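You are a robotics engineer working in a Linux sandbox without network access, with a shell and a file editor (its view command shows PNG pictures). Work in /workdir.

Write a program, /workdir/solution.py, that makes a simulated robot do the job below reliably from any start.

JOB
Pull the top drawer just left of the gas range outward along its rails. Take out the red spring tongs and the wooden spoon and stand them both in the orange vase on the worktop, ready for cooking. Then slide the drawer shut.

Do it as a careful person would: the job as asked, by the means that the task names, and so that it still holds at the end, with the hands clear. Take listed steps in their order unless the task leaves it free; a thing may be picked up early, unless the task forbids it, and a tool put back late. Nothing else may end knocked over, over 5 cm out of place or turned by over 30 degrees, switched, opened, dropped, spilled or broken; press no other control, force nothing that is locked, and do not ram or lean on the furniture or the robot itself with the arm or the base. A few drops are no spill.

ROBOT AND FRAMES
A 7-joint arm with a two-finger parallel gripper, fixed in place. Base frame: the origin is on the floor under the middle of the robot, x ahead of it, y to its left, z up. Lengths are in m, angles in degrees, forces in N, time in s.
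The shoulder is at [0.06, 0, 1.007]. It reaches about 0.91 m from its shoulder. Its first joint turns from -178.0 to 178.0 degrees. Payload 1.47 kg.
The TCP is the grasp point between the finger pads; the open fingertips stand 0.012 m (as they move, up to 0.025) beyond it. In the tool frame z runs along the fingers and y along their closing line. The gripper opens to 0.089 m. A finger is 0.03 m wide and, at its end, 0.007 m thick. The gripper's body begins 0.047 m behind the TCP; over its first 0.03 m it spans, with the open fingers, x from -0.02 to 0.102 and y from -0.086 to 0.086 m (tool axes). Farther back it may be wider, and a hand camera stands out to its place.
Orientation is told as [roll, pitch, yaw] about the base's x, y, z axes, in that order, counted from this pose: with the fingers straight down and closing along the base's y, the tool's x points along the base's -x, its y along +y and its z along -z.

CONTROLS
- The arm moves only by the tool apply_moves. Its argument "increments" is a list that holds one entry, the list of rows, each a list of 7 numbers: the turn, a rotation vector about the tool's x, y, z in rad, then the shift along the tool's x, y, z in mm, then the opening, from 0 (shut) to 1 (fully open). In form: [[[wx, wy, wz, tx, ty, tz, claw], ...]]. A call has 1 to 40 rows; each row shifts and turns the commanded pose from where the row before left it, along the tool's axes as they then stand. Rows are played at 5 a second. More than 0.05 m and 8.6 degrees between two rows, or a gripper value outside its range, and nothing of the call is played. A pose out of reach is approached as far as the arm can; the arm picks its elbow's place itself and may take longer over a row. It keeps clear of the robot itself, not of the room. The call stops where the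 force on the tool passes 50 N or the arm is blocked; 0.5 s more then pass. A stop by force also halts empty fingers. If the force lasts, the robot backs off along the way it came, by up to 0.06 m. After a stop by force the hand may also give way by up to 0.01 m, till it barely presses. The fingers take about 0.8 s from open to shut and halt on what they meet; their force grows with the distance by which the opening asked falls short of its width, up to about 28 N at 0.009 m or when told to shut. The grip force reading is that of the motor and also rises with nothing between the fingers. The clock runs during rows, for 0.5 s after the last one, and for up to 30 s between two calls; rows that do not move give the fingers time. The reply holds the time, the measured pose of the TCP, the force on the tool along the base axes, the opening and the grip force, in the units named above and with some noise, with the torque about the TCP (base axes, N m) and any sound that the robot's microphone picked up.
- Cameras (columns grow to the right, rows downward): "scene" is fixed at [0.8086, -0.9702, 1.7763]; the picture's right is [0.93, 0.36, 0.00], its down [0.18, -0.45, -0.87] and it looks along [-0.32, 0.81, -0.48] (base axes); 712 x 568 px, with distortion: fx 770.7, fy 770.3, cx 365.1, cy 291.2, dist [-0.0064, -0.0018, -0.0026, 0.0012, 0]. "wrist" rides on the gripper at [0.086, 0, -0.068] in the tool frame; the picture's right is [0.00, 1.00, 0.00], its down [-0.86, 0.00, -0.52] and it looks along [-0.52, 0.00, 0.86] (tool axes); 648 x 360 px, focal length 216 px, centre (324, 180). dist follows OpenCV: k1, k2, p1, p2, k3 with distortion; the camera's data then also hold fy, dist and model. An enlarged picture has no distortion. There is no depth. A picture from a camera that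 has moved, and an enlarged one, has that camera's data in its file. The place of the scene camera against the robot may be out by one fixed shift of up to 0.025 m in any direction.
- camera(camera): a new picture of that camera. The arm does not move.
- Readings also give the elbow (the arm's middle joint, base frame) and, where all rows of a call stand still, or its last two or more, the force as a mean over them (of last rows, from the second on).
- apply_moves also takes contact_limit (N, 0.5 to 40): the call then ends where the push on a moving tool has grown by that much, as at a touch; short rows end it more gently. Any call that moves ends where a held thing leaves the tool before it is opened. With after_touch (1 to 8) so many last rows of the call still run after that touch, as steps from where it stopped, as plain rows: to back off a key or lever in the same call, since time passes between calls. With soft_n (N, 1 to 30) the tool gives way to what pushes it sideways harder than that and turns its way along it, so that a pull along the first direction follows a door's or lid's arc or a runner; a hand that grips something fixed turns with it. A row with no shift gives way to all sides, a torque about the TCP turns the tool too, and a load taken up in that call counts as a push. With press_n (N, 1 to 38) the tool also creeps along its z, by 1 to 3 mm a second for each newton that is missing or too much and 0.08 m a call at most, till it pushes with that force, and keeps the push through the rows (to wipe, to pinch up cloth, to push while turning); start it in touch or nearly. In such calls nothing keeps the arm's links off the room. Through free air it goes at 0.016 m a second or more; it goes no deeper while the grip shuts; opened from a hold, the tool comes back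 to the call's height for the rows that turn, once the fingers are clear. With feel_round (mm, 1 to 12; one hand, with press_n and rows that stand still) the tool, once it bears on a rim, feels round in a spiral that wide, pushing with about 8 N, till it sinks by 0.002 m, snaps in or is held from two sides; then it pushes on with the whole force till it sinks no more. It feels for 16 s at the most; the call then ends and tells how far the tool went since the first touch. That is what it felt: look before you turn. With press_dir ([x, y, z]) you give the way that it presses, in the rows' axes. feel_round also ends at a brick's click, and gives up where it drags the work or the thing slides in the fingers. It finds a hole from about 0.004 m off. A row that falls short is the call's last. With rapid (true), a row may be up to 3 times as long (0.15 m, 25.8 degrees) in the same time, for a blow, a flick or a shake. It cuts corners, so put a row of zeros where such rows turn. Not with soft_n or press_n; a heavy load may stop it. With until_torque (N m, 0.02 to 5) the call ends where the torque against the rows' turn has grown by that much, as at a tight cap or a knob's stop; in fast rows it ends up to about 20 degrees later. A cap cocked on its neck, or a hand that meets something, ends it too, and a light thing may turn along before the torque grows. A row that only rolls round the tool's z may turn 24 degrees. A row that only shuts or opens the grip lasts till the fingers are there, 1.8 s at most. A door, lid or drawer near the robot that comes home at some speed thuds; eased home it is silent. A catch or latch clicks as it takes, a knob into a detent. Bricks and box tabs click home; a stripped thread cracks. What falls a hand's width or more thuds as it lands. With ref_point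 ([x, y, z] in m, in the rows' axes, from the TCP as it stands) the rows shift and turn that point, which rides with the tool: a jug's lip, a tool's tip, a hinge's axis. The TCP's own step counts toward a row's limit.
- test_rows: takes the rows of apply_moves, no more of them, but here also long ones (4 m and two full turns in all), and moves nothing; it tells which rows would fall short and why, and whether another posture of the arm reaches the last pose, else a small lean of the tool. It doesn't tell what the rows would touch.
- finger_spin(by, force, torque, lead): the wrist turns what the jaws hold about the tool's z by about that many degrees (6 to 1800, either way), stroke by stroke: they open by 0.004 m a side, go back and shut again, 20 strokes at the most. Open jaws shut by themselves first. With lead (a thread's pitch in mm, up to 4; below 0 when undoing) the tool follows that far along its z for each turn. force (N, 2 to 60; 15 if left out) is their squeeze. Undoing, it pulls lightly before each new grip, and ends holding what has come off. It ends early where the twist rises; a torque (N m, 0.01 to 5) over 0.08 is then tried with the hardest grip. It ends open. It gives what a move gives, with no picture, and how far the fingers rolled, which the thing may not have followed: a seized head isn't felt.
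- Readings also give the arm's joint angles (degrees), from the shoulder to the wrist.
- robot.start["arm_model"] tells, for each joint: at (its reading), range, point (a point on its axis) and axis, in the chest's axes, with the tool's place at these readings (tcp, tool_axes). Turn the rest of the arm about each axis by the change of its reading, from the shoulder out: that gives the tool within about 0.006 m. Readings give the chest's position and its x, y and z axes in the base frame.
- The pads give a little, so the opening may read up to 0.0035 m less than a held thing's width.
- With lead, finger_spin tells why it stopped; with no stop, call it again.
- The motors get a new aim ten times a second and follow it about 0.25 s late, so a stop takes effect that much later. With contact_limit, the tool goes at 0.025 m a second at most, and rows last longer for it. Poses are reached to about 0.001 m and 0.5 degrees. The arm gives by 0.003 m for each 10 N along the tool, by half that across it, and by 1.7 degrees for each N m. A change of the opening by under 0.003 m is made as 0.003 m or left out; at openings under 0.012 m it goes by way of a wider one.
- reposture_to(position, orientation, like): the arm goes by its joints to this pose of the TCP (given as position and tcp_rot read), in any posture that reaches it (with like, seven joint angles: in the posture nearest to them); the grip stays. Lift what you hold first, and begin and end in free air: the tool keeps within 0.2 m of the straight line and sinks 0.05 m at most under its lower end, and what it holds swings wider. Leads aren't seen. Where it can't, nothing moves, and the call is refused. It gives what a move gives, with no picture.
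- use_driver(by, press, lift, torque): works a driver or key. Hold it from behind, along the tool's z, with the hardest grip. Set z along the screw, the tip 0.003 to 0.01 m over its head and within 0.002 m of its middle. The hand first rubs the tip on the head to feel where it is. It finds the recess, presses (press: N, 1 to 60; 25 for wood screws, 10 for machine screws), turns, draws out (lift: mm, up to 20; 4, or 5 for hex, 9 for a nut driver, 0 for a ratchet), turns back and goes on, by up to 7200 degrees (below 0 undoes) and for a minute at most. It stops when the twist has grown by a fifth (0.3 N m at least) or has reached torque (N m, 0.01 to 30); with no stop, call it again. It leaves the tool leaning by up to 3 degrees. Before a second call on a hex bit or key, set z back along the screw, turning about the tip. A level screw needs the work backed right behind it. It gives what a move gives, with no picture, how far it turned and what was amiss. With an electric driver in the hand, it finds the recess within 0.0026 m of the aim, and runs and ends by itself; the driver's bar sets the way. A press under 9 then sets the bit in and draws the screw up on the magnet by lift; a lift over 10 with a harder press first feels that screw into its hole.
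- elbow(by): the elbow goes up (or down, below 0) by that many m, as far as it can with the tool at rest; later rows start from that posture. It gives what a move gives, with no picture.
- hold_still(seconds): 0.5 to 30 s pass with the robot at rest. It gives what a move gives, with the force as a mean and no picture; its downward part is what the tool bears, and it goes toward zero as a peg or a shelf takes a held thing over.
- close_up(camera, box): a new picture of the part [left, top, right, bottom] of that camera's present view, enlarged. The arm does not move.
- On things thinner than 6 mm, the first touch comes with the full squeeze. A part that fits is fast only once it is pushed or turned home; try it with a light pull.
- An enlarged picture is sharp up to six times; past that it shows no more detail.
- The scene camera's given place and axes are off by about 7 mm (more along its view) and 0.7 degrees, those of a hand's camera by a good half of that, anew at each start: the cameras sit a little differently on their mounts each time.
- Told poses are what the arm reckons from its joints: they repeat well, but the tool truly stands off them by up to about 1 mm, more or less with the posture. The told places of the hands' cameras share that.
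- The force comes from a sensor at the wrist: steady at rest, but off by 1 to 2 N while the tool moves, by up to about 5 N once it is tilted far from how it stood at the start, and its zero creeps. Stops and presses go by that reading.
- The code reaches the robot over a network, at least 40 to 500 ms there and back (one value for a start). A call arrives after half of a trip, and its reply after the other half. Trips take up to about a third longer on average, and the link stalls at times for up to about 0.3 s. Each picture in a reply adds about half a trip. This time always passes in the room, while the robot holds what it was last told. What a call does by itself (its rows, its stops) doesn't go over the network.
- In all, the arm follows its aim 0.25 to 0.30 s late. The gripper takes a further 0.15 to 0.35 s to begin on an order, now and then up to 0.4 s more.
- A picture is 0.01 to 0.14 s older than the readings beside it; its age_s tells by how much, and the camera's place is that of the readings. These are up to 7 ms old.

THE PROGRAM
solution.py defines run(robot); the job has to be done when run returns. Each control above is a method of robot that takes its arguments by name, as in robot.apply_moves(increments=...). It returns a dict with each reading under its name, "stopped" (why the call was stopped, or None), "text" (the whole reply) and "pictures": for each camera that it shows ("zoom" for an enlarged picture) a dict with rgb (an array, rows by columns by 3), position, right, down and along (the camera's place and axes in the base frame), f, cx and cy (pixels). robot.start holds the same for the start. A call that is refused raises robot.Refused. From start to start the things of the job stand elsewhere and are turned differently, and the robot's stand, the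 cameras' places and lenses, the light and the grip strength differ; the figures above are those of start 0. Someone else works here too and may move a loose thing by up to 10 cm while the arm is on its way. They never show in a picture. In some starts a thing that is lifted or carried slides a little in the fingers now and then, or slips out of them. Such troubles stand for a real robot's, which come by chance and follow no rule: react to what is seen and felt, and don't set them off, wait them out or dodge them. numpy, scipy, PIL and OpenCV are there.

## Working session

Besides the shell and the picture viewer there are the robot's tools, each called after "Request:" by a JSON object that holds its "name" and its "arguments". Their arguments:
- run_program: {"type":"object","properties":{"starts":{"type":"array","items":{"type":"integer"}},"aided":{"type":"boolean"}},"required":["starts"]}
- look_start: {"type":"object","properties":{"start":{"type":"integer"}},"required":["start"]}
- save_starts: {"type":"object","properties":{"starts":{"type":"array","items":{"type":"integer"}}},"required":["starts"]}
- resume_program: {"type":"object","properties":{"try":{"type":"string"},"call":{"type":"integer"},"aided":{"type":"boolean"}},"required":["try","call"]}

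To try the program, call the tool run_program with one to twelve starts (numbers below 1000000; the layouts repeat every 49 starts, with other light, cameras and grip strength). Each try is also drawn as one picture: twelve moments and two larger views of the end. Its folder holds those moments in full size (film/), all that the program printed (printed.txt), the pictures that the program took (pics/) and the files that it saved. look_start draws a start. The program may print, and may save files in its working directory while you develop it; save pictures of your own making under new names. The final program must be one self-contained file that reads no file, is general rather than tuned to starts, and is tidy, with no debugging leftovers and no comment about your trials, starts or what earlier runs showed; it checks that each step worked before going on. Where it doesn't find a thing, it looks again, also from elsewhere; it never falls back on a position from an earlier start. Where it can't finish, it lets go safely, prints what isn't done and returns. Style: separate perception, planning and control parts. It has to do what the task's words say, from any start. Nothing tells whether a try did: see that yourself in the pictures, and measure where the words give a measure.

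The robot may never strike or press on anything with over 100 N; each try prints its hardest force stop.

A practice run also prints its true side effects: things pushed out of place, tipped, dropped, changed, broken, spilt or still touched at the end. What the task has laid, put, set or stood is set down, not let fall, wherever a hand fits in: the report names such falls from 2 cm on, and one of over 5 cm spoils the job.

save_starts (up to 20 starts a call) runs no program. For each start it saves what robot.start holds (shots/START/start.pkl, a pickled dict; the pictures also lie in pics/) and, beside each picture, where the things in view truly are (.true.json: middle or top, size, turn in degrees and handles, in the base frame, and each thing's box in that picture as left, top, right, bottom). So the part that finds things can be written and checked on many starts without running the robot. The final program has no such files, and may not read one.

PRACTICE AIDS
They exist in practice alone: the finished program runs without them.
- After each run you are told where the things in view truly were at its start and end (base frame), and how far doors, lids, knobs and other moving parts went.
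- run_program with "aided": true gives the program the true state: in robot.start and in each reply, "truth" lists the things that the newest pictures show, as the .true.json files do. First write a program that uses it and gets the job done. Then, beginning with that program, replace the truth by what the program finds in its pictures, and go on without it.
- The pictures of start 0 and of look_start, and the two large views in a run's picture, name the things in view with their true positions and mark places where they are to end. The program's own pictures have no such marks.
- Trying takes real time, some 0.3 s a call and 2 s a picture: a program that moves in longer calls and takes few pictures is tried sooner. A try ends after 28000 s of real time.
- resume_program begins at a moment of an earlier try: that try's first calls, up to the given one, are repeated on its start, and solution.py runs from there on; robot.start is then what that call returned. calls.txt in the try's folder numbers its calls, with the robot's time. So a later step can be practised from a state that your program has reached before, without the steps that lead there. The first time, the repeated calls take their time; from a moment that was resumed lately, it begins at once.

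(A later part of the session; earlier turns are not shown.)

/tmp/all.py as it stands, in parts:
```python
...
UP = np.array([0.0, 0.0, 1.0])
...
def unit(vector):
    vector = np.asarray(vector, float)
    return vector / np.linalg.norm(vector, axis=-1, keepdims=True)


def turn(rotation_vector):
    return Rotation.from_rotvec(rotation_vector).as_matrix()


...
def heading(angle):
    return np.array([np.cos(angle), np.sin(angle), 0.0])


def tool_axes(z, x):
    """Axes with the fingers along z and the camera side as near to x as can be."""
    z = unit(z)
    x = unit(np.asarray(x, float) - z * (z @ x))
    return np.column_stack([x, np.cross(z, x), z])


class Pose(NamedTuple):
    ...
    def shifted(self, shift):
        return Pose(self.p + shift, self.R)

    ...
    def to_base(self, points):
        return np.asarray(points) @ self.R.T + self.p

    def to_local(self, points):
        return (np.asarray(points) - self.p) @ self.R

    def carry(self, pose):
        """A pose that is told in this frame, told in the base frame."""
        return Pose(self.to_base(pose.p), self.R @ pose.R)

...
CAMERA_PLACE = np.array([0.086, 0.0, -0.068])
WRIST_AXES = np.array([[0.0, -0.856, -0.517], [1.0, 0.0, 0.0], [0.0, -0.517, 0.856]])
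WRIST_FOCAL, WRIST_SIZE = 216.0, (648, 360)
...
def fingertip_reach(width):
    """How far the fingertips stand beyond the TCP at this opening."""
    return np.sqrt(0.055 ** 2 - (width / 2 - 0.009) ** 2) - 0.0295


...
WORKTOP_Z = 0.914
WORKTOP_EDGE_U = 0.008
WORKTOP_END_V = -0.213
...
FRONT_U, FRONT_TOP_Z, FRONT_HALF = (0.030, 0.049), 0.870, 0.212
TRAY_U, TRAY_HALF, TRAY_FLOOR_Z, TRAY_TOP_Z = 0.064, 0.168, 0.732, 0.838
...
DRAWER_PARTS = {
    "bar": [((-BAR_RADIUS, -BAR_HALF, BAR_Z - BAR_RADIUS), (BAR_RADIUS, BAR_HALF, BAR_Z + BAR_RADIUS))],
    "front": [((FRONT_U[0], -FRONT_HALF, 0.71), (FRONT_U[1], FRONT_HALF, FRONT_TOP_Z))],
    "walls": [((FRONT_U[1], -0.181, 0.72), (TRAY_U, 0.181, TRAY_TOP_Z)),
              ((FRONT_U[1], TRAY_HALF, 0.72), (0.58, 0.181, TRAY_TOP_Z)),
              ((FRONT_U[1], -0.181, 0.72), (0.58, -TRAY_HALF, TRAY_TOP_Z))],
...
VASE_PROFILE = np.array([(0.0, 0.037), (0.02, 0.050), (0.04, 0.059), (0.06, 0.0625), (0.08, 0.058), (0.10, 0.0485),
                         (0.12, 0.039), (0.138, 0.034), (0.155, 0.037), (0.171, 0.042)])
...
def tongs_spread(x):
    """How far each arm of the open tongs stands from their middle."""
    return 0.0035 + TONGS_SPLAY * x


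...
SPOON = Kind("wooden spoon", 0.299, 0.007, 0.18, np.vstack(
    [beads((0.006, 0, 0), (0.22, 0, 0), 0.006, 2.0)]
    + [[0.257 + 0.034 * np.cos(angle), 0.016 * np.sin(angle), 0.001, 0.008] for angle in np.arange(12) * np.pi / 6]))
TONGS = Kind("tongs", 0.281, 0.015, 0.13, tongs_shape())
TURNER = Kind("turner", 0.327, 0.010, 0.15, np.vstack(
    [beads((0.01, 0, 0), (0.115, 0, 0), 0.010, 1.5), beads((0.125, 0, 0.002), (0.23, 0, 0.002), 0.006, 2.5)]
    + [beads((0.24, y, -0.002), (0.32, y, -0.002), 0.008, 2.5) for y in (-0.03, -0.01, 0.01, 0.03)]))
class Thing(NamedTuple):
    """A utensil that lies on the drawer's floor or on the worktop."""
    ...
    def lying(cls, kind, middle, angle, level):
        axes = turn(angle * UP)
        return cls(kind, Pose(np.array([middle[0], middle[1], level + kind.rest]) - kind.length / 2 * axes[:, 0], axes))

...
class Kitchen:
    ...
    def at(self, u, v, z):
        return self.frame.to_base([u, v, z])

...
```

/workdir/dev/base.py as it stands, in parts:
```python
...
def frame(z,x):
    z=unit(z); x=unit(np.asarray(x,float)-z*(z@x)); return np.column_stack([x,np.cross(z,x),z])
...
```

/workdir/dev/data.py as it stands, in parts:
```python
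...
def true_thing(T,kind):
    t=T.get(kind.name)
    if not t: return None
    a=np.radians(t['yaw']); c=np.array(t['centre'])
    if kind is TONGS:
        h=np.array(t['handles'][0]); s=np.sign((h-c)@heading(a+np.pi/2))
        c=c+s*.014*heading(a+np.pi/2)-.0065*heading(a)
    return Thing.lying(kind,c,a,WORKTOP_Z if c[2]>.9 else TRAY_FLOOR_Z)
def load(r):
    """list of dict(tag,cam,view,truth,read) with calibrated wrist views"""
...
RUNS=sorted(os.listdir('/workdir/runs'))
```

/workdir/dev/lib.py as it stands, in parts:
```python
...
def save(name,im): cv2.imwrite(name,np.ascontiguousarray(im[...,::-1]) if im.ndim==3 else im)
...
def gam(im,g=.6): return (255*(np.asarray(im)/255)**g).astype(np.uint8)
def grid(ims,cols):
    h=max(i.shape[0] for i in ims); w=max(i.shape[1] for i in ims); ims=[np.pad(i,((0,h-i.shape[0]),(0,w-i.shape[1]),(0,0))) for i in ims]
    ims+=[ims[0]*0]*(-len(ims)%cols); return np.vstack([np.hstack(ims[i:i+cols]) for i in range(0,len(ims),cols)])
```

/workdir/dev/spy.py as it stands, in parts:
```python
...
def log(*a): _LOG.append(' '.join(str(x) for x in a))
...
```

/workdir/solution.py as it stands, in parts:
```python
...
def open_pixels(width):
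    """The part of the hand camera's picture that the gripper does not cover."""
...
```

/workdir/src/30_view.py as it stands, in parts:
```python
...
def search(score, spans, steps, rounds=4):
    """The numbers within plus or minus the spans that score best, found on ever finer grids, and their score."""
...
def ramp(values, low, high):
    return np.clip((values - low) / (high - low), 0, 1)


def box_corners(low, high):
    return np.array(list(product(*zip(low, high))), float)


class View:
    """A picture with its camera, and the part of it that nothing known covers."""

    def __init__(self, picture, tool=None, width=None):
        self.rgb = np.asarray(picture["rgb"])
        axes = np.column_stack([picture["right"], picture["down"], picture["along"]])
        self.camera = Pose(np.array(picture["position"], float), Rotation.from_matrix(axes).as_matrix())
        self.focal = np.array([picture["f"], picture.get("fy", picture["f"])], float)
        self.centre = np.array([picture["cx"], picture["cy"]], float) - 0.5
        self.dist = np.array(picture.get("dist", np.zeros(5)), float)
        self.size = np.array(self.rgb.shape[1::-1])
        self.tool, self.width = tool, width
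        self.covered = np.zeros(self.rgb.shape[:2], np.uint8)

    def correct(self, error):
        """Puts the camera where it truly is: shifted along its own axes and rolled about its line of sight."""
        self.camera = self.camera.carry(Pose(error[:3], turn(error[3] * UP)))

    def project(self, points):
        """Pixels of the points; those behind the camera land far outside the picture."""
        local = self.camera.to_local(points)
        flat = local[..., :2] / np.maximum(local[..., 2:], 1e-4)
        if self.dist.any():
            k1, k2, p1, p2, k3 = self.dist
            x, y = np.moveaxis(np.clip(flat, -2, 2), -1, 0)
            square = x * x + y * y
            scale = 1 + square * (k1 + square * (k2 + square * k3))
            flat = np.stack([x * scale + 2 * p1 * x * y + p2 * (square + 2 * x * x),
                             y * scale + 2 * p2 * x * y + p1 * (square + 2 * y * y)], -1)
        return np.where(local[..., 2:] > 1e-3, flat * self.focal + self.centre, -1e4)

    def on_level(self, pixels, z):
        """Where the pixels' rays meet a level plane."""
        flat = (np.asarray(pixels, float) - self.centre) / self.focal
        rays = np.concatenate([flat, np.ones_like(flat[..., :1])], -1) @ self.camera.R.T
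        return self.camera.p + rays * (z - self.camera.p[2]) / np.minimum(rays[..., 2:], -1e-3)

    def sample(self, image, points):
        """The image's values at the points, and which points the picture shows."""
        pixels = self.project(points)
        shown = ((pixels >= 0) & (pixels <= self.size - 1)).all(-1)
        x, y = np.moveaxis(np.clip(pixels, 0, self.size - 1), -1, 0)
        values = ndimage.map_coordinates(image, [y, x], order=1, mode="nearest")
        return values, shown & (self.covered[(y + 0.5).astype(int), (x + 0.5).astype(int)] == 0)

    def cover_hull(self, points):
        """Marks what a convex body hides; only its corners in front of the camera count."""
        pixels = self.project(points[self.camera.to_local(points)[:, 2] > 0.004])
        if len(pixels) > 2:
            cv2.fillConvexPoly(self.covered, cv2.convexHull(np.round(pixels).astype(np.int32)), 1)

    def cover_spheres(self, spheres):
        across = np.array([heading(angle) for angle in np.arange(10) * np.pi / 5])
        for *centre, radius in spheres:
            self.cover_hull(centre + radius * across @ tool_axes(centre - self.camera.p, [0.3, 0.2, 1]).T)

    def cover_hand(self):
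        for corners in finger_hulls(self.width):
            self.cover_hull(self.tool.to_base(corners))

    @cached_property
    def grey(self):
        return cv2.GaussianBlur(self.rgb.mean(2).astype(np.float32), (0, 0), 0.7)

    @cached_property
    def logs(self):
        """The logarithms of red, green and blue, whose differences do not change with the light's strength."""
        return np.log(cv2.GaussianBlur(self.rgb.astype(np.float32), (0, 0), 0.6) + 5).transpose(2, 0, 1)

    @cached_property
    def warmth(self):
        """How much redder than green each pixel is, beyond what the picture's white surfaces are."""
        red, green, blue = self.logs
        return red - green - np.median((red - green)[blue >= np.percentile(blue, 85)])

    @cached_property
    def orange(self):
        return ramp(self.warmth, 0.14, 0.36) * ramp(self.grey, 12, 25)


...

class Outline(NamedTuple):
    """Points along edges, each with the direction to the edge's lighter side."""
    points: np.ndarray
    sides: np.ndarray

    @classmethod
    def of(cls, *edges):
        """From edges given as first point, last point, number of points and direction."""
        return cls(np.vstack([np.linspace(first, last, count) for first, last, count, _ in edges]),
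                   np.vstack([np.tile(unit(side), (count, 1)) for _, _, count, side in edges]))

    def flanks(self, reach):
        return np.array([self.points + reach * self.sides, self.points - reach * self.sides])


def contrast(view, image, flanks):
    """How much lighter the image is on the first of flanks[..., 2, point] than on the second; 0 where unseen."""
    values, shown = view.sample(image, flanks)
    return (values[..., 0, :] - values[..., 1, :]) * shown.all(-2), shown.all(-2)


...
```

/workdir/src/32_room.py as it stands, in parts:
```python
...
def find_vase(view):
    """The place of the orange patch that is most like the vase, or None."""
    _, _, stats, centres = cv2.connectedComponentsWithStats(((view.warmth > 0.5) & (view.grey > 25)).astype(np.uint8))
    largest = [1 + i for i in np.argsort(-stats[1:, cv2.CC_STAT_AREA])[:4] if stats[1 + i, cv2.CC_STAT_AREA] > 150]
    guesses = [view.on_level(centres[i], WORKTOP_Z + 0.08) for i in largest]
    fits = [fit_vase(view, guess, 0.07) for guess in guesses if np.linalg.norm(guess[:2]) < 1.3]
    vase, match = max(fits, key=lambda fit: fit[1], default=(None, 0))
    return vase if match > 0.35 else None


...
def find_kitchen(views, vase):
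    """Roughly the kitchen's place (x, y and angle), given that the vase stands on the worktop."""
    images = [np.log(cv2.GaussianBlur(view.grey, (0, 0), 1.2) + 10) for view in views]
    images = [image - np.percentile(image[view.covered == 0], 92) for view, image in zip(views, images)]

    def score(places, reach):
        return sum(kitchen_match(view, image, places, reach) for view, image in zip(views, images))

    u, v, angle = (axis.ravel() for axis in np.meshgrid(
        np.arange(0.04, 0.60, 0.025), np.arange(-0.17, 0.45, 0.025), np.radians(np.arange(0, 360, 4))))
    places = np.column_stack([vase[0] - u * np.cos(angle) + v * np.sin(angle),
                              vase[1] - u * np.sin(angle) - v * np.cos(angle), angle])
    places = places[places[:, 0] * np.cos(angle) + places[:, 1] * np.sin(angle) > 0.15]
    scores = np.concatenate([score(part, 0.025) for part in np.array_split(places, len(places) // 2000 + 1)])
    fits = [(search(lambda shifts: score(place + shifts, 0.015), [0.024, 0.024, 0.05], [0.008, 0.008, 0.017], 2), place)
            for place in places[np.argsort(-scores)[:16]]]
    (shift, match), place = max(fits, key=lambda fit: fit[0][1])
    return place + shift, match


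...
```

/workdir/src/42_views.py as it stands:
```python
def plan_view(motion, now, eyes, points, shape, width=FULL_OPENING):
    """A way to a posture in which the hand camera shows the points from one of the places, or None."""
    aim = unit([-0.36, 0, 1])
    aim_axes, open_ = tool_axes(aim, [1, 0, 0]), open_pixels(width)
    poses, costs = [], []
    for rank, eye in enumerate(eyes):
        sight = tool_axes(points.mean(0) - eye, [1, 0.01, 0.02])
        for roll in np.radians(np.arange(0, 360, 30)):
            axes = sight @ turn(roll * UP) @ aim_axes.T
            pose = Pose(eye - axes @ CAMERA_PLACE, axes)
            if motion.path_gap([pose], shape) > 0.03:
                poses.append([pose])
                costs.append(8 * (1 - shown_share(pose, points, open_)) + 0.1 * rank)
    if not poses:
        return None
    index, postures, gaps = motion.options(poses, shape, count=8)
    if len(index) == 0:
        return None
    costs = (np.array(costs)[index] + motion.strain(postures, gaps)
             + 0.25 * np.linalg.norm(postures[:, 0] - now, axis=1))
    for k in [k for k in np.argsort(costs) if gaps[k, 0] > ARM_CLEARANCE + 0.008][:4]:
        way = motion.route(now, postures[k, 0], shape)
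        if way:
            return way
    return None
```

View /tmp/v/a.png

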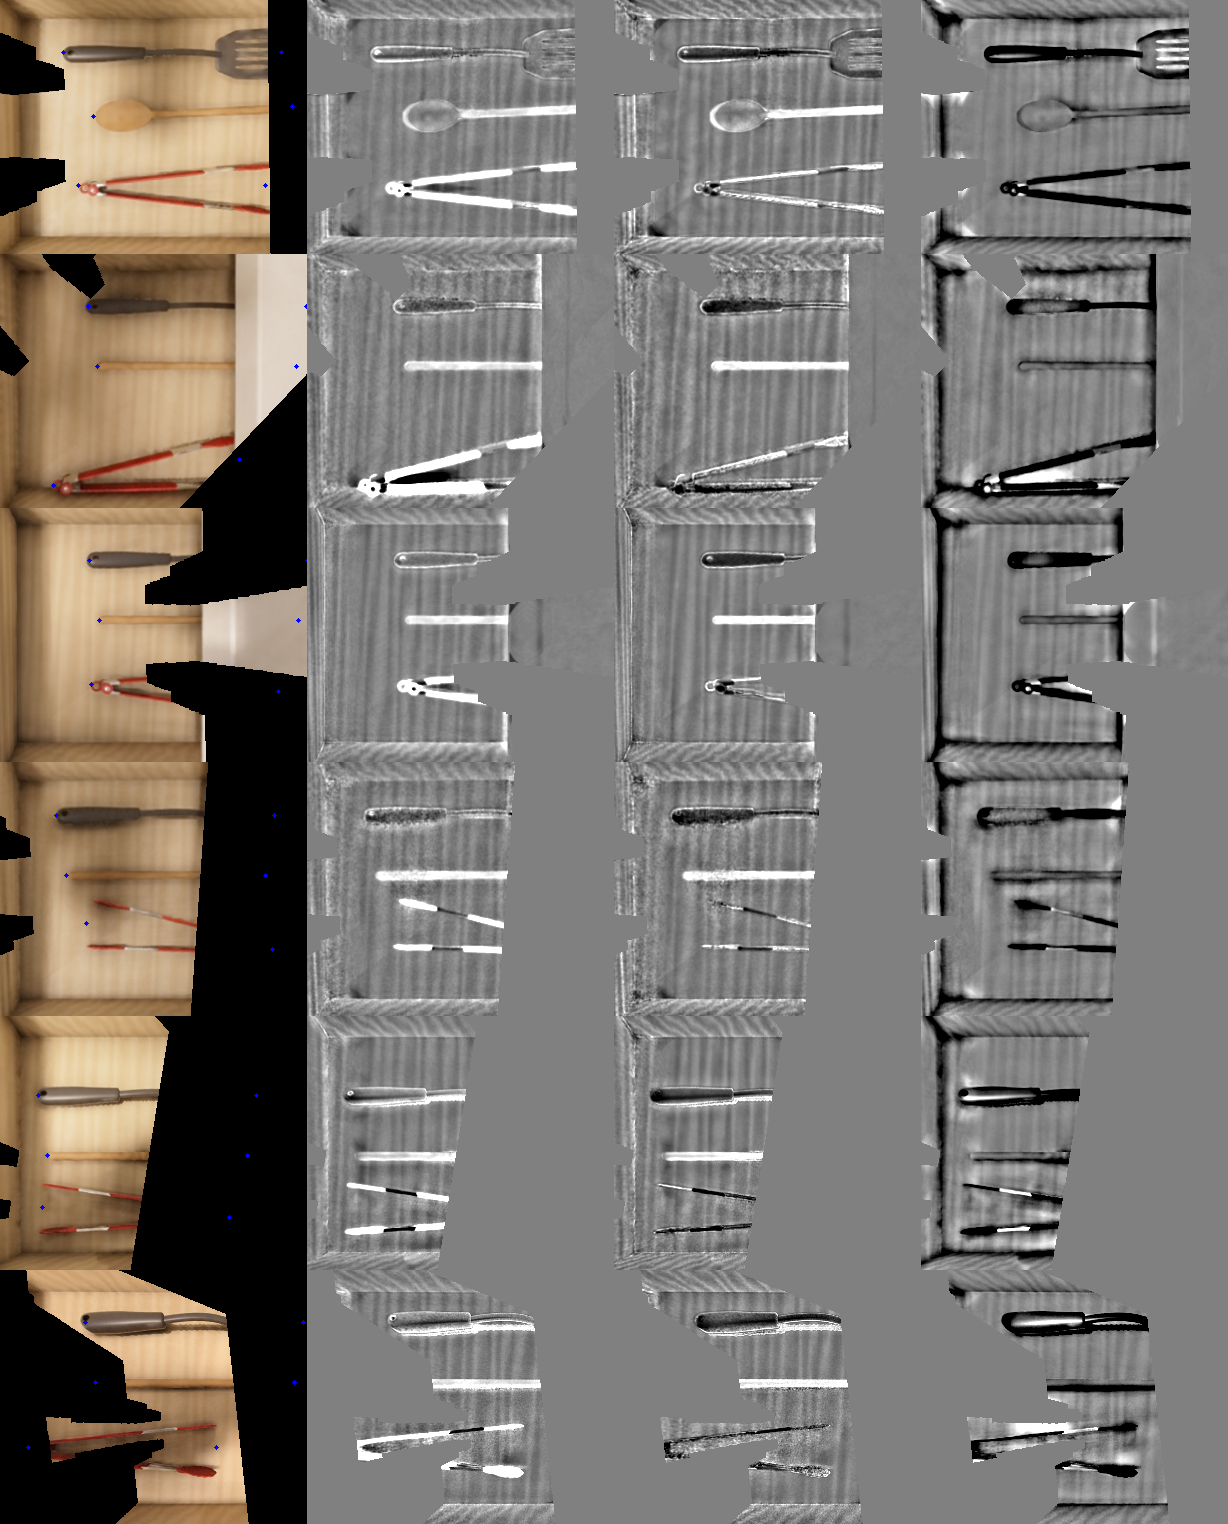

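```bash
cd /workdir && python - <<'E'
s=open('/workdir/src/30_view.py').read()
a=s.index('class View:'); b=s.index('class Outline')
s=s[:a]+'''class View:
    """A picture with its camera, and how deep each pixel sees before something known is in the way."""

    def __init__(self, picture, tool=None, width=None):
        self.rgb = np.asarray(picture["rgb"])
        axes = np.column_stack([picture["right"], picture["down"], picture["along"]])
        self.camera = Pose(np.array(picture["position"], float), Rotation.from_matrix(axes).as_matrix())
        self.focal = np.array([picture["f"], picture.get("fy", picture["f"])], float)
        self.centre = np.array([picture["cx"], picture["cy"]], float) - 0.5
        self.dist = np.array(picture.get("dist", np.zeros(5)), float)
        self.size = np.array(self.rgb.shape[1::-1])
        self.tool, self.width = tool, width
        self.depth = np.full(self.rgb.shape[:2], np.inf, np.float32)

    def correct(self, error):
        """Puts the camera where it truly is: shifted along its own axes and rolled about its line of sight."""
        self.camera = self.camera.carry(Pose(error[:3], turn(error[3] * UP)))

    def project(self, points):
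        """Pixels and depths of the points; those behind the camera land far outside the picture."""
        local = self.camera.to_local(points)
        flat = local[..., :2] / np.maximum(local[..., 2:], 1e-4)
        if self.dist.any():
            k1, k2, p1, p2, k3 = self.dist
            x, y = np.moveaxis(np.clip(flat, -2, 2), -1, 0)
            square = x * x + y * y
            scale = 1 + square * (k1 + square * (k2 + square * k3))
            flat = np.stack([x * scale + 2 * p1 * x * y + p2 * (square + 2 * x * x),
                             y * scale + 2 * p2 * x * y + p1 * (square + 2 * y * y)], -1)
        return np.where(local[..., 2:] > 1e-3, flat * self.focal + self.centre, -1e4), local[..., 2]

    def rays(self, pixels):
        """The way that each pixel's ray goes for one unit of depth."""
        flat = (np.asarray(pixels, float) - self.centre) / self.focal
        return np.concatenate([flat, np.ones_like(flat[..., :1])], -1) @ self.camera.R.T

    def sample(self, image, points):
        """The image's values at the points, and which points the picture shows."""
        pixels, depths = self.project(points)
        inside = ((pixels >= 0) & (pixels <= self.size - 1)).all(-1)
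        x, y = np.moveaxis(np.clip(pixels, 0, self.size - 1), -1, 0)
        values = ndimage.map_coordinates(image, [y, x], order=1, mode="nearest")
        return values, inside & (depths < self.depth[(y + 0.5).astype(int), (x + 0.5).astype(int)])

    def cover_hull(self, corners, depth=None):
        """Notes what a small convex body hides."""
        pixels, depths = self.project(corners)
        if (depths > 0.004).sum() > 2:
            patch = np.zeros(self.depth.shape, np.uint8)
            cv2.fillConvexPoly(patch, cv2.convexHull(np.round(pixels[depths > 0.004]).astype(np.int32)), 1)
            np.minimum(self.depth, depths.min() if depth is None else depth, out=self.depth, where=patch > 0)

    def cover_spheres(self, spheres):
        circle = np.array([heading(angle) for angle in np.arange(10) * np.pi / 5])
        for *centre, radius in spheres:
            self.cover_hull(centre + radius * circle @ tool_axes(centre - self.camera.p, [0.3, 0.2, 1]).T)

    def cover_boxes(self, frame, boxes):
        """Notes what boxes hide, which are told in the frame's axes."""
        rays = self.rays(np.stack(np.meshgrid(*map(np.arange, self.size)), -1)) @ frame.R + 1e-9
        for box in boxes:
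            low, high = (np.array(box) - frame.to_local(self.camera.p))[:, None, None] / rays
            enters, leaves = np.minimum(low, high).max(-1), np.maximum(low, high).min(-1)
            np.minimum(self.depth, enters, out=self.depth, where=(enters < leaves) & (enters > 0))

    def cover_hand(self):
        for corners in finger_hulls(self.width):
            self.cover_hull(self.tool.to_base(corners))

    def cover_vase(self, vase):
        """Leaves out the vase's pixels, against which nothing red or wooden can be told."""
        rings = np.array([[vase + (radius + 0.004) * heading(angle) + height * UP for angle in np.arange(16) * np.pi / 8]
                          for height, radius in VASE_PROFILE])
        for lower, upper in zip(rings, rings[1:]):
            self.cover_hull(np.vstack([lower, upper]), 0.0)

    @cached_property
    def grey(self):
        return cv2.GaussianBlur(self.rgb.mean(2).astype(np.float32), (0, 0), 0.7)

    @cached_property
    def logs(self):
        """The logarithms of red, green and blue, whose differences do not change with the light's strength."""
        return np.log(cv2.GaussianBlur(self.rgb.astype(np.float32), (0, 0), 0.6) + 5).transpose(2, 0, 1)

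    @cached_property
    def warmth(self):
        """How much redder than green each pixel is, beyond what the picture's white surfaces are."""
        red, green, blue = self.logs
        return red - green - np.median((red - green)[blue >= np.percentile(blue, 85)])

    @cached_property
    def orange(self):
        return ramp(self.warmth, 0.14, 0.36) * ramp(self.grey, 12, 25)


def finger_hulls(width):
    """Corners, in the tool frame, of the bodies that the hand camera sees of its own gripper."""
    half, tip = width / 2, fingertip_reach(width)
    hulls = [box_corners((-0.04, -0.04, -0.056), (0.0375, 0.04, -0.0495))]
    for side in (-1, 1):
        hulls += [box_corners((-0.016, half, tip - 0.046), (0.016, half + 0.008, tip + 0.001)) * [1, side, 1],
                  box_corners((-0.016, half + 0.002, tip - 0.046), (0.017, half + 0.012, tip - 0.018)) * [1, side, 1],
                  box_corners((-0.016, half + 0.003, tip - 0.075), (0.02, half + 0.022, tip - 0.037)) * [1, side, 1],
                  box_corners((-0.016, half + 0.003, tip - 0.075), (0.02, half + 0.04, tip - 0.052)) * [1, side, 1]]
    return hulls


@lru_cache(maxsize=None)
def blank_view(width):
    """What the hand camera could see, in the tool's frame."""
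    right, down, along = WRIST_AXES.T
    view = View({"rgb": np.zeros((*WRIST_SIZE[::-1], 3), np.uint8), "position": CAMERA_PLACE,
                 "right": right, "down": down, "along": along,
                 "f": 1.08 * WRIST_FOCAL, "cx": WRIST_SIZE[0] / 2, "cy": WRIST_SIZE[1] / 2},
                Pose(np.zeros(3), np.eye(3)), width)
    view.cover_hand()
    return view


def shown_share(tool, points, width):
    """How many of the points the hand camera would show with the tool at this pose."""
    view = blank_view(round(width, 2))
    return view.sample(view.depth, tool.to_local(points))[1].mean()


'''+s[b:]
open('/workdir/src/30_view.py','w').write(s)
s=open('/workdir/src/32_room.py').read()
s=s.replace("view.covered == 0","np.isinf(view.depth)")
s=s.replace("""    guesses = [view.on_level(centres[i], WORKTOP_Z + 0.08) for i in largest]
""","""    guesses = [view.camera.p + ray * (WORKTOP_Z + 0.08 - view.camera.p[2]) / min(ray[2], -1e-3)
               for ray in view.rays(centres[largest])]
""")
s+='''def measure_pull(view, kitchen, span):
    """How far the drawer is out, from the outer edge of its white front, or None if that does not show."""
    flanks = Outline.of(((FRONT_U[0], -0.2, FRONT_TOP_Z), (FRONT_U[0], 0.2, FRONT_TOP_Z), 40, (1, 0, 0))).flanks(0.0015)

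    def steps(pulls):
        points = kitchen.frame.to_base(flanks) - pulls[:, :, None, None] * kitchen.u
        return np.clip(contrast(view, view.logs[2], points)[0], -1, 1)

    pull = kitchen.pull + search(lambda changes: steps(kitchen.pull + changes).mean(-1), [span], [0.001], 2)[0]
    return float(pull[0]) if (steps(pull[None]) > 0.3).sum() >= 12 else None


'''
open('/workdir/src/32_room.py','w').write(s)
s=open('/workdir/src/42_views.py').read()
s=s.replace("aim_axes, open_ = tool_axes(aim, [1, 0, 0]), open_pixels(width)","aim_axes = tool_axes(aim, [1, 0, 0])").replace("shown_share(pose, points, open_)","shown_share(pose, points, width)")
open('/workdir/src/42_views.py','w').write(s)
E
cat > src/34_things.py <<'E'
# ======================================================================
# Perception: the utensils
# ======================================================================

class Looks(NamedTuple):
    """How a utensil is told in a picture.

    Its coloured parts are ribs (x, y, half its width, half its height) and ends (x, y, way outward, weight).
    The colour is a function of the logarithms of red, green and blue that is higher on it than around it.
    """
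    ribs: np.ndarray
    ends: np.ndarray
    colour: object
    step: float


def spoon_looks():
    handle = [(x, 0, 0.0058, 0.0058) for x in np.arange(0.012, 0.21, 0.008)]
    bowl = [(x, 0, 0.024 * np.sqrt(1 - ((x - 0.256) / 0.042) ** 2), 0.005) for x in np.arange(0.222, 0.295, 0.006)]
    return Looks(np.array(handle + bowl), np.array([(0.003, 0, -1, 4), (0.297, 0, 1, 3)]),
                 lambda red, green, blue: red - (green + blue) / 2 - 3 * ramp(red - green, 0.8, 1.3), 0.15)


def tongs_looks():
    arm = [(x, 0.0022, 0.008) for x in np.arange(0.05, 0.18, 0.009)]
    paddle = [(x, 0.002, 0.012) for x in np.arange(0.235, 0.275, 0.006)]
    ribs = [(x, side * tongs_spread(x), *halves) for x, *halves in arm + paddle for side in (-1, 1)]
    ends = [(x, side * tongs_spread(x), way, 1.5) for x, way in ((0.184, 1), (0.228, -1), (0.28, 1)) for side in (-1, 1)]
    return Looks(np.array(ribs + [(0.0225, 0, 0.009, 0.009)]), np.array(ends + [(0.012, 0, -1, 3)]),
                 lambda red, green, blue: red - green, 0.45)


def turner_looks():
    ribs = ([(x, 0, 0.010, 0.008) for x in np.arange(0.015, 0.12, 0.008)]
            + [(x, 0, 0.0045, 0.003) for x in np.arange(0.13, 0.225, 0.012)]
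            + [(x, 0, 0.036, 0.002) for x in np.arange(0.25, 0.32, 0.008)])
    return Looks(np.array(ribs), np.array([(0.001, 0, -1, 4), (0.326, 0, 1, 2)]),
                 lambda red, green, blue: blue - 1.5 * red, 0.35)


LOOKS = {SPOON.name: spoon_looks(), TONGS.name: tongs_looks(), TURNER.name: turner_looks()}


class Matcher:
    """Scores poses of one kind of utensil against pictures."""

    def __init__(self, kind, views):
        self.kind, self.looks, self.views = kind, LOOKS[kind.name], views
        self.images = [self.looks.colour(*view.logs) for view in views]

    def _edges(self, view, image, p, R, slack):
        """For each pose, how clearly each edge of the utensil shows (1 at best), and whether it could."""
        ribs, ends = self.looks.ribs, self.looks.ends
        eye = np.einsum("ni,nij->nj", view.camera.p - p, R)[:, None]
        centres = np.pad(ribs[:, :2], ((0, 0), (0, 1)))
        across = unit(np.cross(eye - centres, [1, 0, 0]))
        half = np.linalg.norm(across[..., 1:] * ribs[:, 2:], axis=-1, keepdims=True)
        slack = max(slack, 1.2 * np.linalg.norm(eye[0, 0] - centres.mean(0)) / view.focal[0])
        pairs = [[centres + side * across * np.maximum(half - slack, 0), centres + side * across * (half + slack)]
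                 for side in (-1, 1)]
        tips, outward = np.pad(ends[:, :2], ((0, 0), (0, 1))), 1.5 * slack * np.outer(ends[:, 2], [1, 0, 0])
        pairs.append([np.broadcast_to(tips + sign * outward, (len(p), *tips.shape)) for sign in (-1, 1)])
        flanks = np.stack([np.concatenate(part, 1) for part in zip(*pairs)], 1)
        steps, shown = contrast(view, image, flanks @ R.transpose(0, 2, 1)[:, None] + p[:, None, None])
        return np.tanh(steps / self.looks.step), shown

    def evidence(self, p, R, slack):
        """For each pose, the weight of the edges that show and the weight of those that could."""
        weights = np.concatenate([np.ones(2 * len(self.looks.ribs)), self.looks.ends[:, 3]])
        edges = [self._edges(view, image, p, R, slack) for view, image in zip(self.views, self.images)]
        return sum(clear @ weights for clear, _ in edges), sum(shown @ weights for _, shown in edges)

    def fit(self, posing, spans, steps, doubt=1.0):
        """The pose that fits best among those that posing makes of numbers near zero, and the Sighting of it."""
        spans, steps, best = np.array(spans), np.array(steps), np.zeros(len(spans))

        def score(numbers, slack):
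            clear, shown = self.evidence(*posing(numbers), slack)
            return clear - 0.25 * shown - doubt * ((numbers / spans) ** 2).sum(1)

        for slack, reach, step in ((0.003, spans, steps), (0.0012, 1.5 * steps, steps / 2)):
            best = best + search(lambda changes: score(best + changes, slack), reach, step, 2)[0]
        p, R = posing(best[None])
        clear, shown = self.evidence(p, R, 0.003)
        return Sighting(Pose(p[0], R[0]), float(clear[0]), float(shown[0]))


class Sighting(NamedTuple):
    pose: Pose
    clear: float
    shown: float

    @property
    def sure(self):
        return self.clear > max(0.45 * self.shown, 8)

    @property
    def merit(self):
        return self.clear - 0.3 * self.shown


def fit_lying(matcher, thing, span, place=None):
    """A lying utensil's pose near the one given, which may shift by the span and turn about a place along it."""
    pivot = np.array([thing.kind.length / 2 if place is None else place, 0, 0])

    def posing(numbers):
        R = turn(numbers[:, 2:] * UP) @ thing.pose.R
        return thing.pose.to_base(pivot + np.pad(numbers[:, :2], ((0, 0), (0, 1)))) - R @ pivot, R

    return matcher.fit(posing, [1.5 * span, span, 6 * span], [0.003, 0.002, 0.015])


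def find_lying(views, kind, kitchen, support):
    """The surest Sighting of a utensil that lies on the drawer's floor or on the worktop, or None."""
    cell = 0.002
    if support == "floor":
        level, u, v = TRAY_FLOOR_Z, np.arange(TRAY_U, 0.56, cell) - kitchen.pull, np.arange(-TRAY_HALF, TRAY_HALF, cell)
    else:
        level, u, v = WORKTOP_Z, np.arange(WORKTOP_EDGE_U, 0.56, cell), np.arange(WORKTOP_END_V, 0.42, cell)
    points = kitchen.frame.to_base(np.stack(np.broadcast_arrays(u[None], v[:, None], level + kind.rest), -1))
    matcher = Matcher(kind, views)
    marks = np.zeros(points.shape[:2], np.float32)
    for view, image in zip(views, matcher.images):
        values, shown = view.sample(image, points)
        if shown.any():
            levels = np.clip(128 + 60 * shown * (values - np.median(values[shown])), 0, 255).astype(np.uint8)
            raised = (levels - cv2.medianBlur(levels, 41).astype(np.float32)) / 60 / matcher.looks.step
            marks += shown * (cv2.dilate(np.clip(raised, 0, 1), np.ones((3, 3))) - 0.5)
    reach = int(kind.length / 2 / cell) + 4
    spots = np.array([(x - kind.length / 2, y + side * max(half - 0.006, 0)) for x, y, half, _ in matcher.looks.ribs for side in (-1, 1)])
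    guesses = []
    for angle in np.radians(np.arange(0, 360, 3)):
        kernel = np.zeros((2 * reach + 1,) * 2, np.float32)
        columns, rows = np.round(spots @ turn(angle * UP)[:2, :2].T / cell).astype(int).T + reach
        np.add.at(kernel, (rows, columns), 1)
        scores = cv2.filter2D(marks, -1, kernel, borderType=cv2.BORDER_CONSTANT)
        if support == "floor":
            room = np.abs(heading(angle)[:2]) * (kind.length / 2 - 0.012)
            scores[(np.abs(v) > TRAY_HALF - room[1])[:, None] | (u < u[0] + room[0])] = -np.inf
        best = np.unravel_index(np.argmax(scores), scores.shape)
        guesses.append((scores[best], angle, points[best]))
    peaks = [guess for k, guess in enumerate(guesses) if guess[0] >= max(guesses[k - 1][0], guesses[(k + 1) % 120][0], 2)]
    sightings = [fit_lying(matcher, Thing.lying(kind, middle, kitchen.angle + angle, level), 0.008)
                 for _, angle, middle in sorted(peaks, key=lambda guess: -guess[0])[:4]]
    return max((sighting for sighting in sightings if sighting.sure), key=lambda sighting: sighting.merit, default=None)


E
cat >> dev/data.py <<'E'
def cover(d):
    v,k=d['view'],d['k']
    v.cover_boxes(k.frame,[((WORKTOP_EDGE_U,WORKTOP_END_V,.87),(.7,1.5,WORKTOP_Z))])
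    v.cover_boxes(k.frame.shifted(-k.pull*k.u),DRAWER_PARTS['front']+DRAWER_PARTS['walls'])
    v.cover_vase(np.array([*k.vase[:2],WORKTOP_Z]))
def err(kind,pose,t):
    e=t.pose.to_local(pose.to_base([[0,0,0],[kind.length,0,0]]))-[[0,0,0],[kind.length,0,0]]
    return np.round(np.array([e[0,0],e[0,1],e[1,1]])*1000,1)
E
cat > /tmp/t5.py <<'E'
exec(open('/workdir/dev/data.py').read())
for r in [r for r in RUNS if r[:3]=='013'][int(sys.argv[1])::2]:
    for d in load(r):
        if d['tag']!='top': continue
        cover(d); k=d['k']; true=k.pull; k.pull+=.01; v=View.__new__(View); v.__dict__.update(d['view'].__dict__); v.depth=v.depth*0+np.inf; v.depth[:]=np.inf; v.cover_hand(); pl=measure_pull(v,k,.04); k.pull=true; out=[]; t0=time.time()
        for kind in (TONGS,SPOON,TURNER):
            t=true_thing(d['truth'],kind); s=find_lying([d['view']],kind,k,'floor')
            if d['truth'][kind.name]['centre'][2]>.9: out.append('(out)'+('FALSE %.0f/%.0f'%s[1:] if s else '')); continue
            out.append('NONE' if not s else '%s %.0f/%.0f'%(err(kind,s.pose,t),s.clear,s.shown))
        print(d['s'],d['n'],'pull',pl and round((pl-true)*1000,1),' | '.join(out),'%.0fs'%(time.time()-t0),flush=True)
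E
(OMP_NUM_THREADS=1 python /tmp/t5.py 0 > /tmp/o1 2>&1 &  OMP_NUM_THREADS=1 python /tmp/t5.py 1 > /tmp/o2 2>&1; wait); cat /tmp/o1 /tmp/o2
```

```text
/tmp/t5.py:5: RuntimeWarning: invalid value encountered in multiply
  cover(d); k=d['k']; true=k.pull; k.pull+=.01; v=View.__new__(View); v.__dict__.update(d['view'].__dict__); v.depth=v.depth*0+np.inf; v.depth[:]=np.inf; v.cover_hand(); pl=measure_pull(v,k,.04); k.pull=true; out=[]; t0=time.time()
14 13 pull -5.4 [-6.1 -3.4 -1.5] 60/61 | [-1.6 -0.9  4.8] 49/51 | [-2.2 -5.  11.6] 42/46 1s
20 15 pull -3.0 [-6.7 -1.8 -0.8] 61/65 | [10.4  4.3 -0.2] 60/74 | [-5.  -0.9  2.5] 43/49 1s
26 26 pull -4.0 [-4.8 -4.3  6.3] 59/60 | [-116.3 -190.7 -188.5] 18/18 | [-21.9  -6.6   8.6] 26/36 1s
37 14 pull None [-13.4   3.2  -4.2] 32/38 | [ -90.  -188.6 -188.2] 25/32 | [-6.8 -0.5  8.3] 34/37 1s
43 15 pull -6.6 [-1.   0.8 -2.9] 59/61 | [ -32.3 -190.7 -191.1] 17/21 | [-2.3 -2.9  8.8] 33/35 1s
6 26 pull -3.0 [-3.  -1.8 -0.9] 99/102 | [-2.4 -0.3  0.1] 72/83 | [-7.1 -0.8 -2.8] 56/68 1s
/tmp/t5.py:5: RuntimeWarning: invalid value encountered in multiply
  cover(d); k=d['k']; true=k.pull; k.pull+=.01; v=View.__new__(View); v.__dict__.update(d['view'].__dict__); v.depth=v.depth*0+np.inf; v.depth[:]=np.inf; v.cover_hand(); pl=measure_pull(v,k,.04); k.pull=true; out=[]; t0=time.time()
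2 15 pull None [-1.4 -2.8 -2. ] 96/99 | [ 0.2  3.2 -0.4] 69/73 | [-2.3 -1.7 -2.7] 53/63 1s
25 14 pull -4.8 [-0.5 -1.7  0.4] 94/97 | [-0.6 -1.6  2. ] 61/68 | [-5.9 -0.9  5. ] 48/52 1s
25 122 pull -4.0 (out) | [-1.8  0.8 -1.7] 70/80 | [-7.3 -0.5  1.4] 50/58 1s
34 26 pull -4.4 [-3.7  4.8  4.3] 70/80 | [-7.8  2.6  2.2] 49/52 | [-8.8  3.1 -2.2] 40/48 1s
41 30 pull -4.6 [-2.  -4.3 -0. ] 87/88 | [ -8.3 -36.9 -80.1] 28/55 | [-3.5 -1.2  6.6] 42/48 1s
5 13 pull None [-1.3 -2.2 -2.5] 99/102 | [-1.4  1.3  3.3] 77/83 | [-1.8 -4.1 -3.1] 50/59 1s
5 55 pull -7.4 (out) | [-4.3 -3.8  0.5] 72/83 | [1.1 0.9 1.3] 59/68 1s
7 15 pull -7.0 [-1.  -3.6 -2.4] 97/102 | [-1.9  0.2  2. ] 77/83 | [-0.9 -1.6 -1.2] 58/68 1s
```

```bash
cd /workdir && cat >> dev/data.py <<'E'
def overlay(v,kind,pose,im=None,f=2,col=(0,255,0)):
    if im is None:
        im=gam(v.rgb,.55).copy(); im[v.depth<.3]=im[v.depth<.3]//2+40; im=cv2.resize(im,None,fx=f,fy=f,interpolation=cv2.INTER_CUBIC)
    L=LOOKS[kind.name]; c=np.pad(L.ribs[:,:2],((0,0),(0,1))); ac=unit(np.cross(pose.to_local(v.camera.p)-c,[1,0,0])); h=np.linalg.norm(ac[:,1:]*L.ribs[:,2:],axis=1)[:,None]
    for P,cc in ((np.vstack([c+ac*h,c-ac*h]),col),(np.pad(L.ends[:,:2],((0,0),(0,1))),(0,100,255))):
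        for x,y in (v.project(pose.to_base(P))[0]+.5)*f-.5:
            if abs(x)<5000: cv2.circle(im,(int(round(x)),int(round(y))),1+(cc!=col),cc,-1)
    return im
E
cat > /tmp/t6.py <<'E'
exec(open('/workdir/dev/data.py').read())
ims=[]
for s in (26,37,41,20):
    d=[d for d in load('013_start%d'%s) if d['tag']=='top'][0]; cover(d); k=d['k']; v=d['view']; im=None
    for kind in (TONGS,SPOON,TURNER):
        im=overlay(v,kind,true_thing(d['truth'],kind).pose,im,1.5)
        sg=find_lying([v],kind,k,'floor'); im=overlay(v,kind,sg.pose,im,1.5,(255,0,255))
    for x,y in (v.project(k.frame.to_base([(FRONT_U[i]-k.pull,w,FRONT_TOP_Z) for i in (0,1) for w in np.linspace(-.212,.212,15)]))[0]+.5)*1.5-.5:
        if abs(x)<4000: cv2.circle(im,(int(x),int(y)),2,(255,0,0),-1)
    ims.append(im)
save('/tmp/v/a.png',grid(ims,2))
E
OMP_NUM_THREADS=1 python /tmp/t6.py
```

```text
(no output)
```

View /tmp/v/a.png

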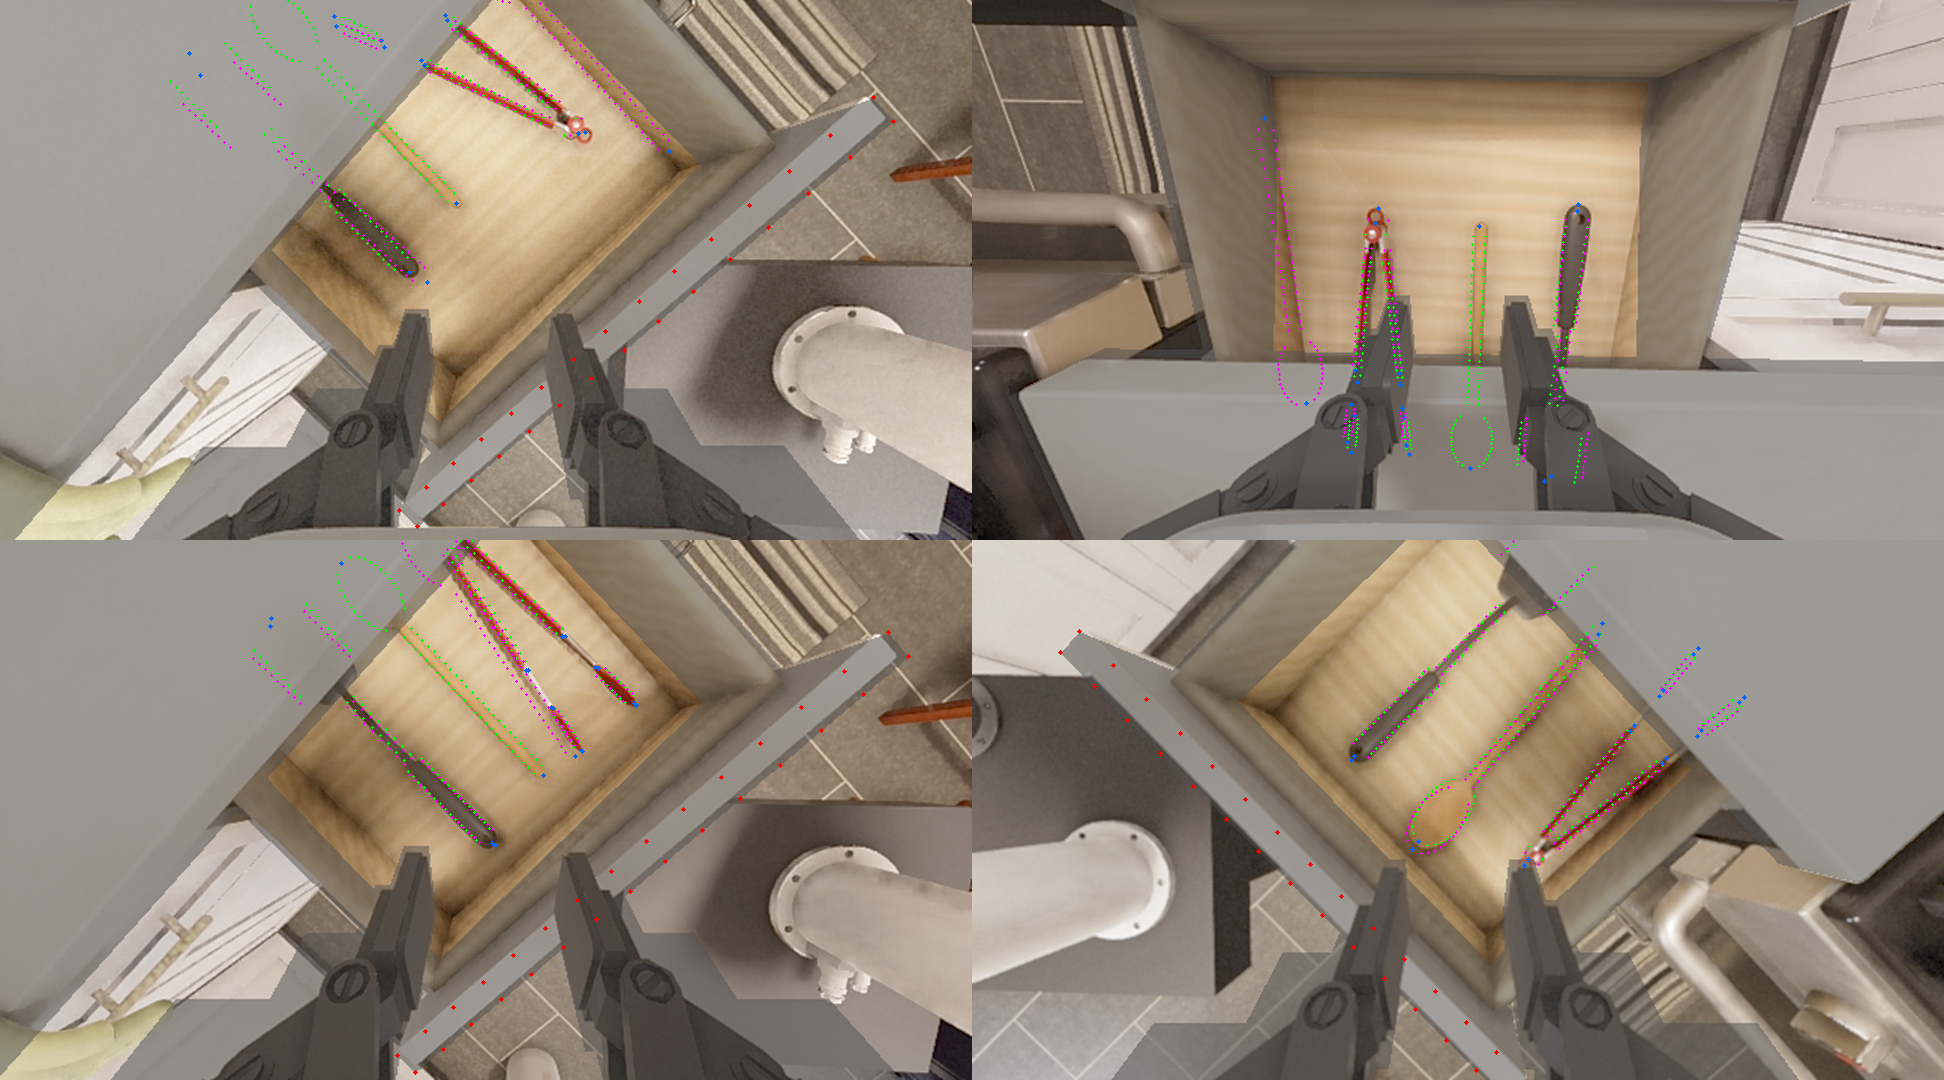

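```bash
cd /workdir && cat > /tmp/t7.py <<'E'
exec(open('/workdir/dev/data.py').read())
# joint fit of front board outer edge (u,z) and its ends, over many views
A=[]
for r in RUNS:
    if r[:3] not in('013',): continue
    for d in load(r):
        if d['cam']=='wrist' and d['tag'] in('top','after','aim') and d['k'].pull>.1:
            v,k=d['view'],d['k']; eye=k.frame.to_local(v.camera.p)+[k.pull,0,0]
            if eye[0]<.06 or eye[2]<.9: continue
            fl=Outline.of(((.03,-.2,.87),(.03,.2,.87),40,(1,0,0))).flanks(.001)
            def st(x): return np.clip(contrast(v,v.grey/80,k.frame.to_base(fl)+(x[:,:,None,None]-k.pull)*k.u)[0],-1,1)
            x,sc=search(lambda x:st(x).mean(-1),[.02],[.0005],2)
            if sc>.25: A.append([x[0],(eye[0]-.03)/(eye[2]-.87),d['s']])
A=np.array(A); print(len(A)); M=np.c_[np.ones(len(A)),A[:,1]]; c=np.linalg.lstsq(M,A[:,0],rcond=None)[0]; print('du,-dz',c*1000,'res',np.std(A[:,0]-M@c)*1000); print((A*[1000,1,1]).round(1)[np.argsort(A[:,1])][::3].T)
E
OMP_NUM_THREADS=1 python /tmp/t7.py
```

```text
24
du,-dz [ 5.40952038 -0.12967451] res 1.730449690503762
[[ 4.   5.7  4.7  7.5  6.1  2.5  6.2  4.2]
 [ 0.5  0.6  0.8  0.8  1.   1.4  1.7  1.7]
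 [26.  14.  25.   5.  26.  34.  41.  26. ]]
```

```bash
cd /workdir && cat > /tmp/t8.py <<'E'
exec(open('/workdir/dev/data.py').read())
ims=[]
for r,i in (('013_start37',0),('013_start6',0),('013_start26',0),('013_start20',0)):
    d=[d for d in load(r) if d['tag']=='top'][i]; v,k=d['view'],d['k']; f=2.4
    im=cv2.resize(gam(v.rgb,.7),None,fx=f,fy=f,interpolation=cv2.INTER_CUBIC)
    def dots(P,col):
        for x,y in (v.project(k.frame.to_base(P)-k.pull*k.u)[0]+.5)*f-.5:
            if abs(x)<4000: cv2.circle(im,(int(round(x)),int(round(y))),2,col,-1)
    W=np.linspace(-1,1,13)
    for u in (.035,.053): dots([(u,w*.21,.87) for w in W],(255,0,0))
    dots([(.064,w*.168,.838) for w in W],(0,0,255)); dots([(.064,w*.168,.732) for w in W],(0,160,0))
    for sd in(-1,1):
        for z,col in((.838,(0,0,255)),(.732,(0,160,0))): dots([(u,sd*.168,z) for u in np.arange(.064,.4,.025)],col)
        dots([(u,sd*.181,.838) for u in np.arange(.064,.4,.025)],(0,0,255))
    for z in (.914,.884): dots([(.008+k.pull,w*.21,z) for w in W],(255,0,255))
    ims.append(im[:,200:1350]); print(k.frame.to_local(v.camera.p).round(3),k.pull)
save('/tmp/v/a.png',cv2.resize(grid(ims,2),None,fx=.85,fy=.85,interpolation=cv2.INTER_AREA))
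E
OMP_NUM_THREADS=1 python /tmp/t8.py
```

```text
[-0.099 -0.     1.044] 0.2401
[-0.168 -0.039  1.09 ] 0.388
[-9.700e-02 -1.000e-03  1.092e+00] 0.2472
[-0.107 -0.035  1.083] 0.2647
```

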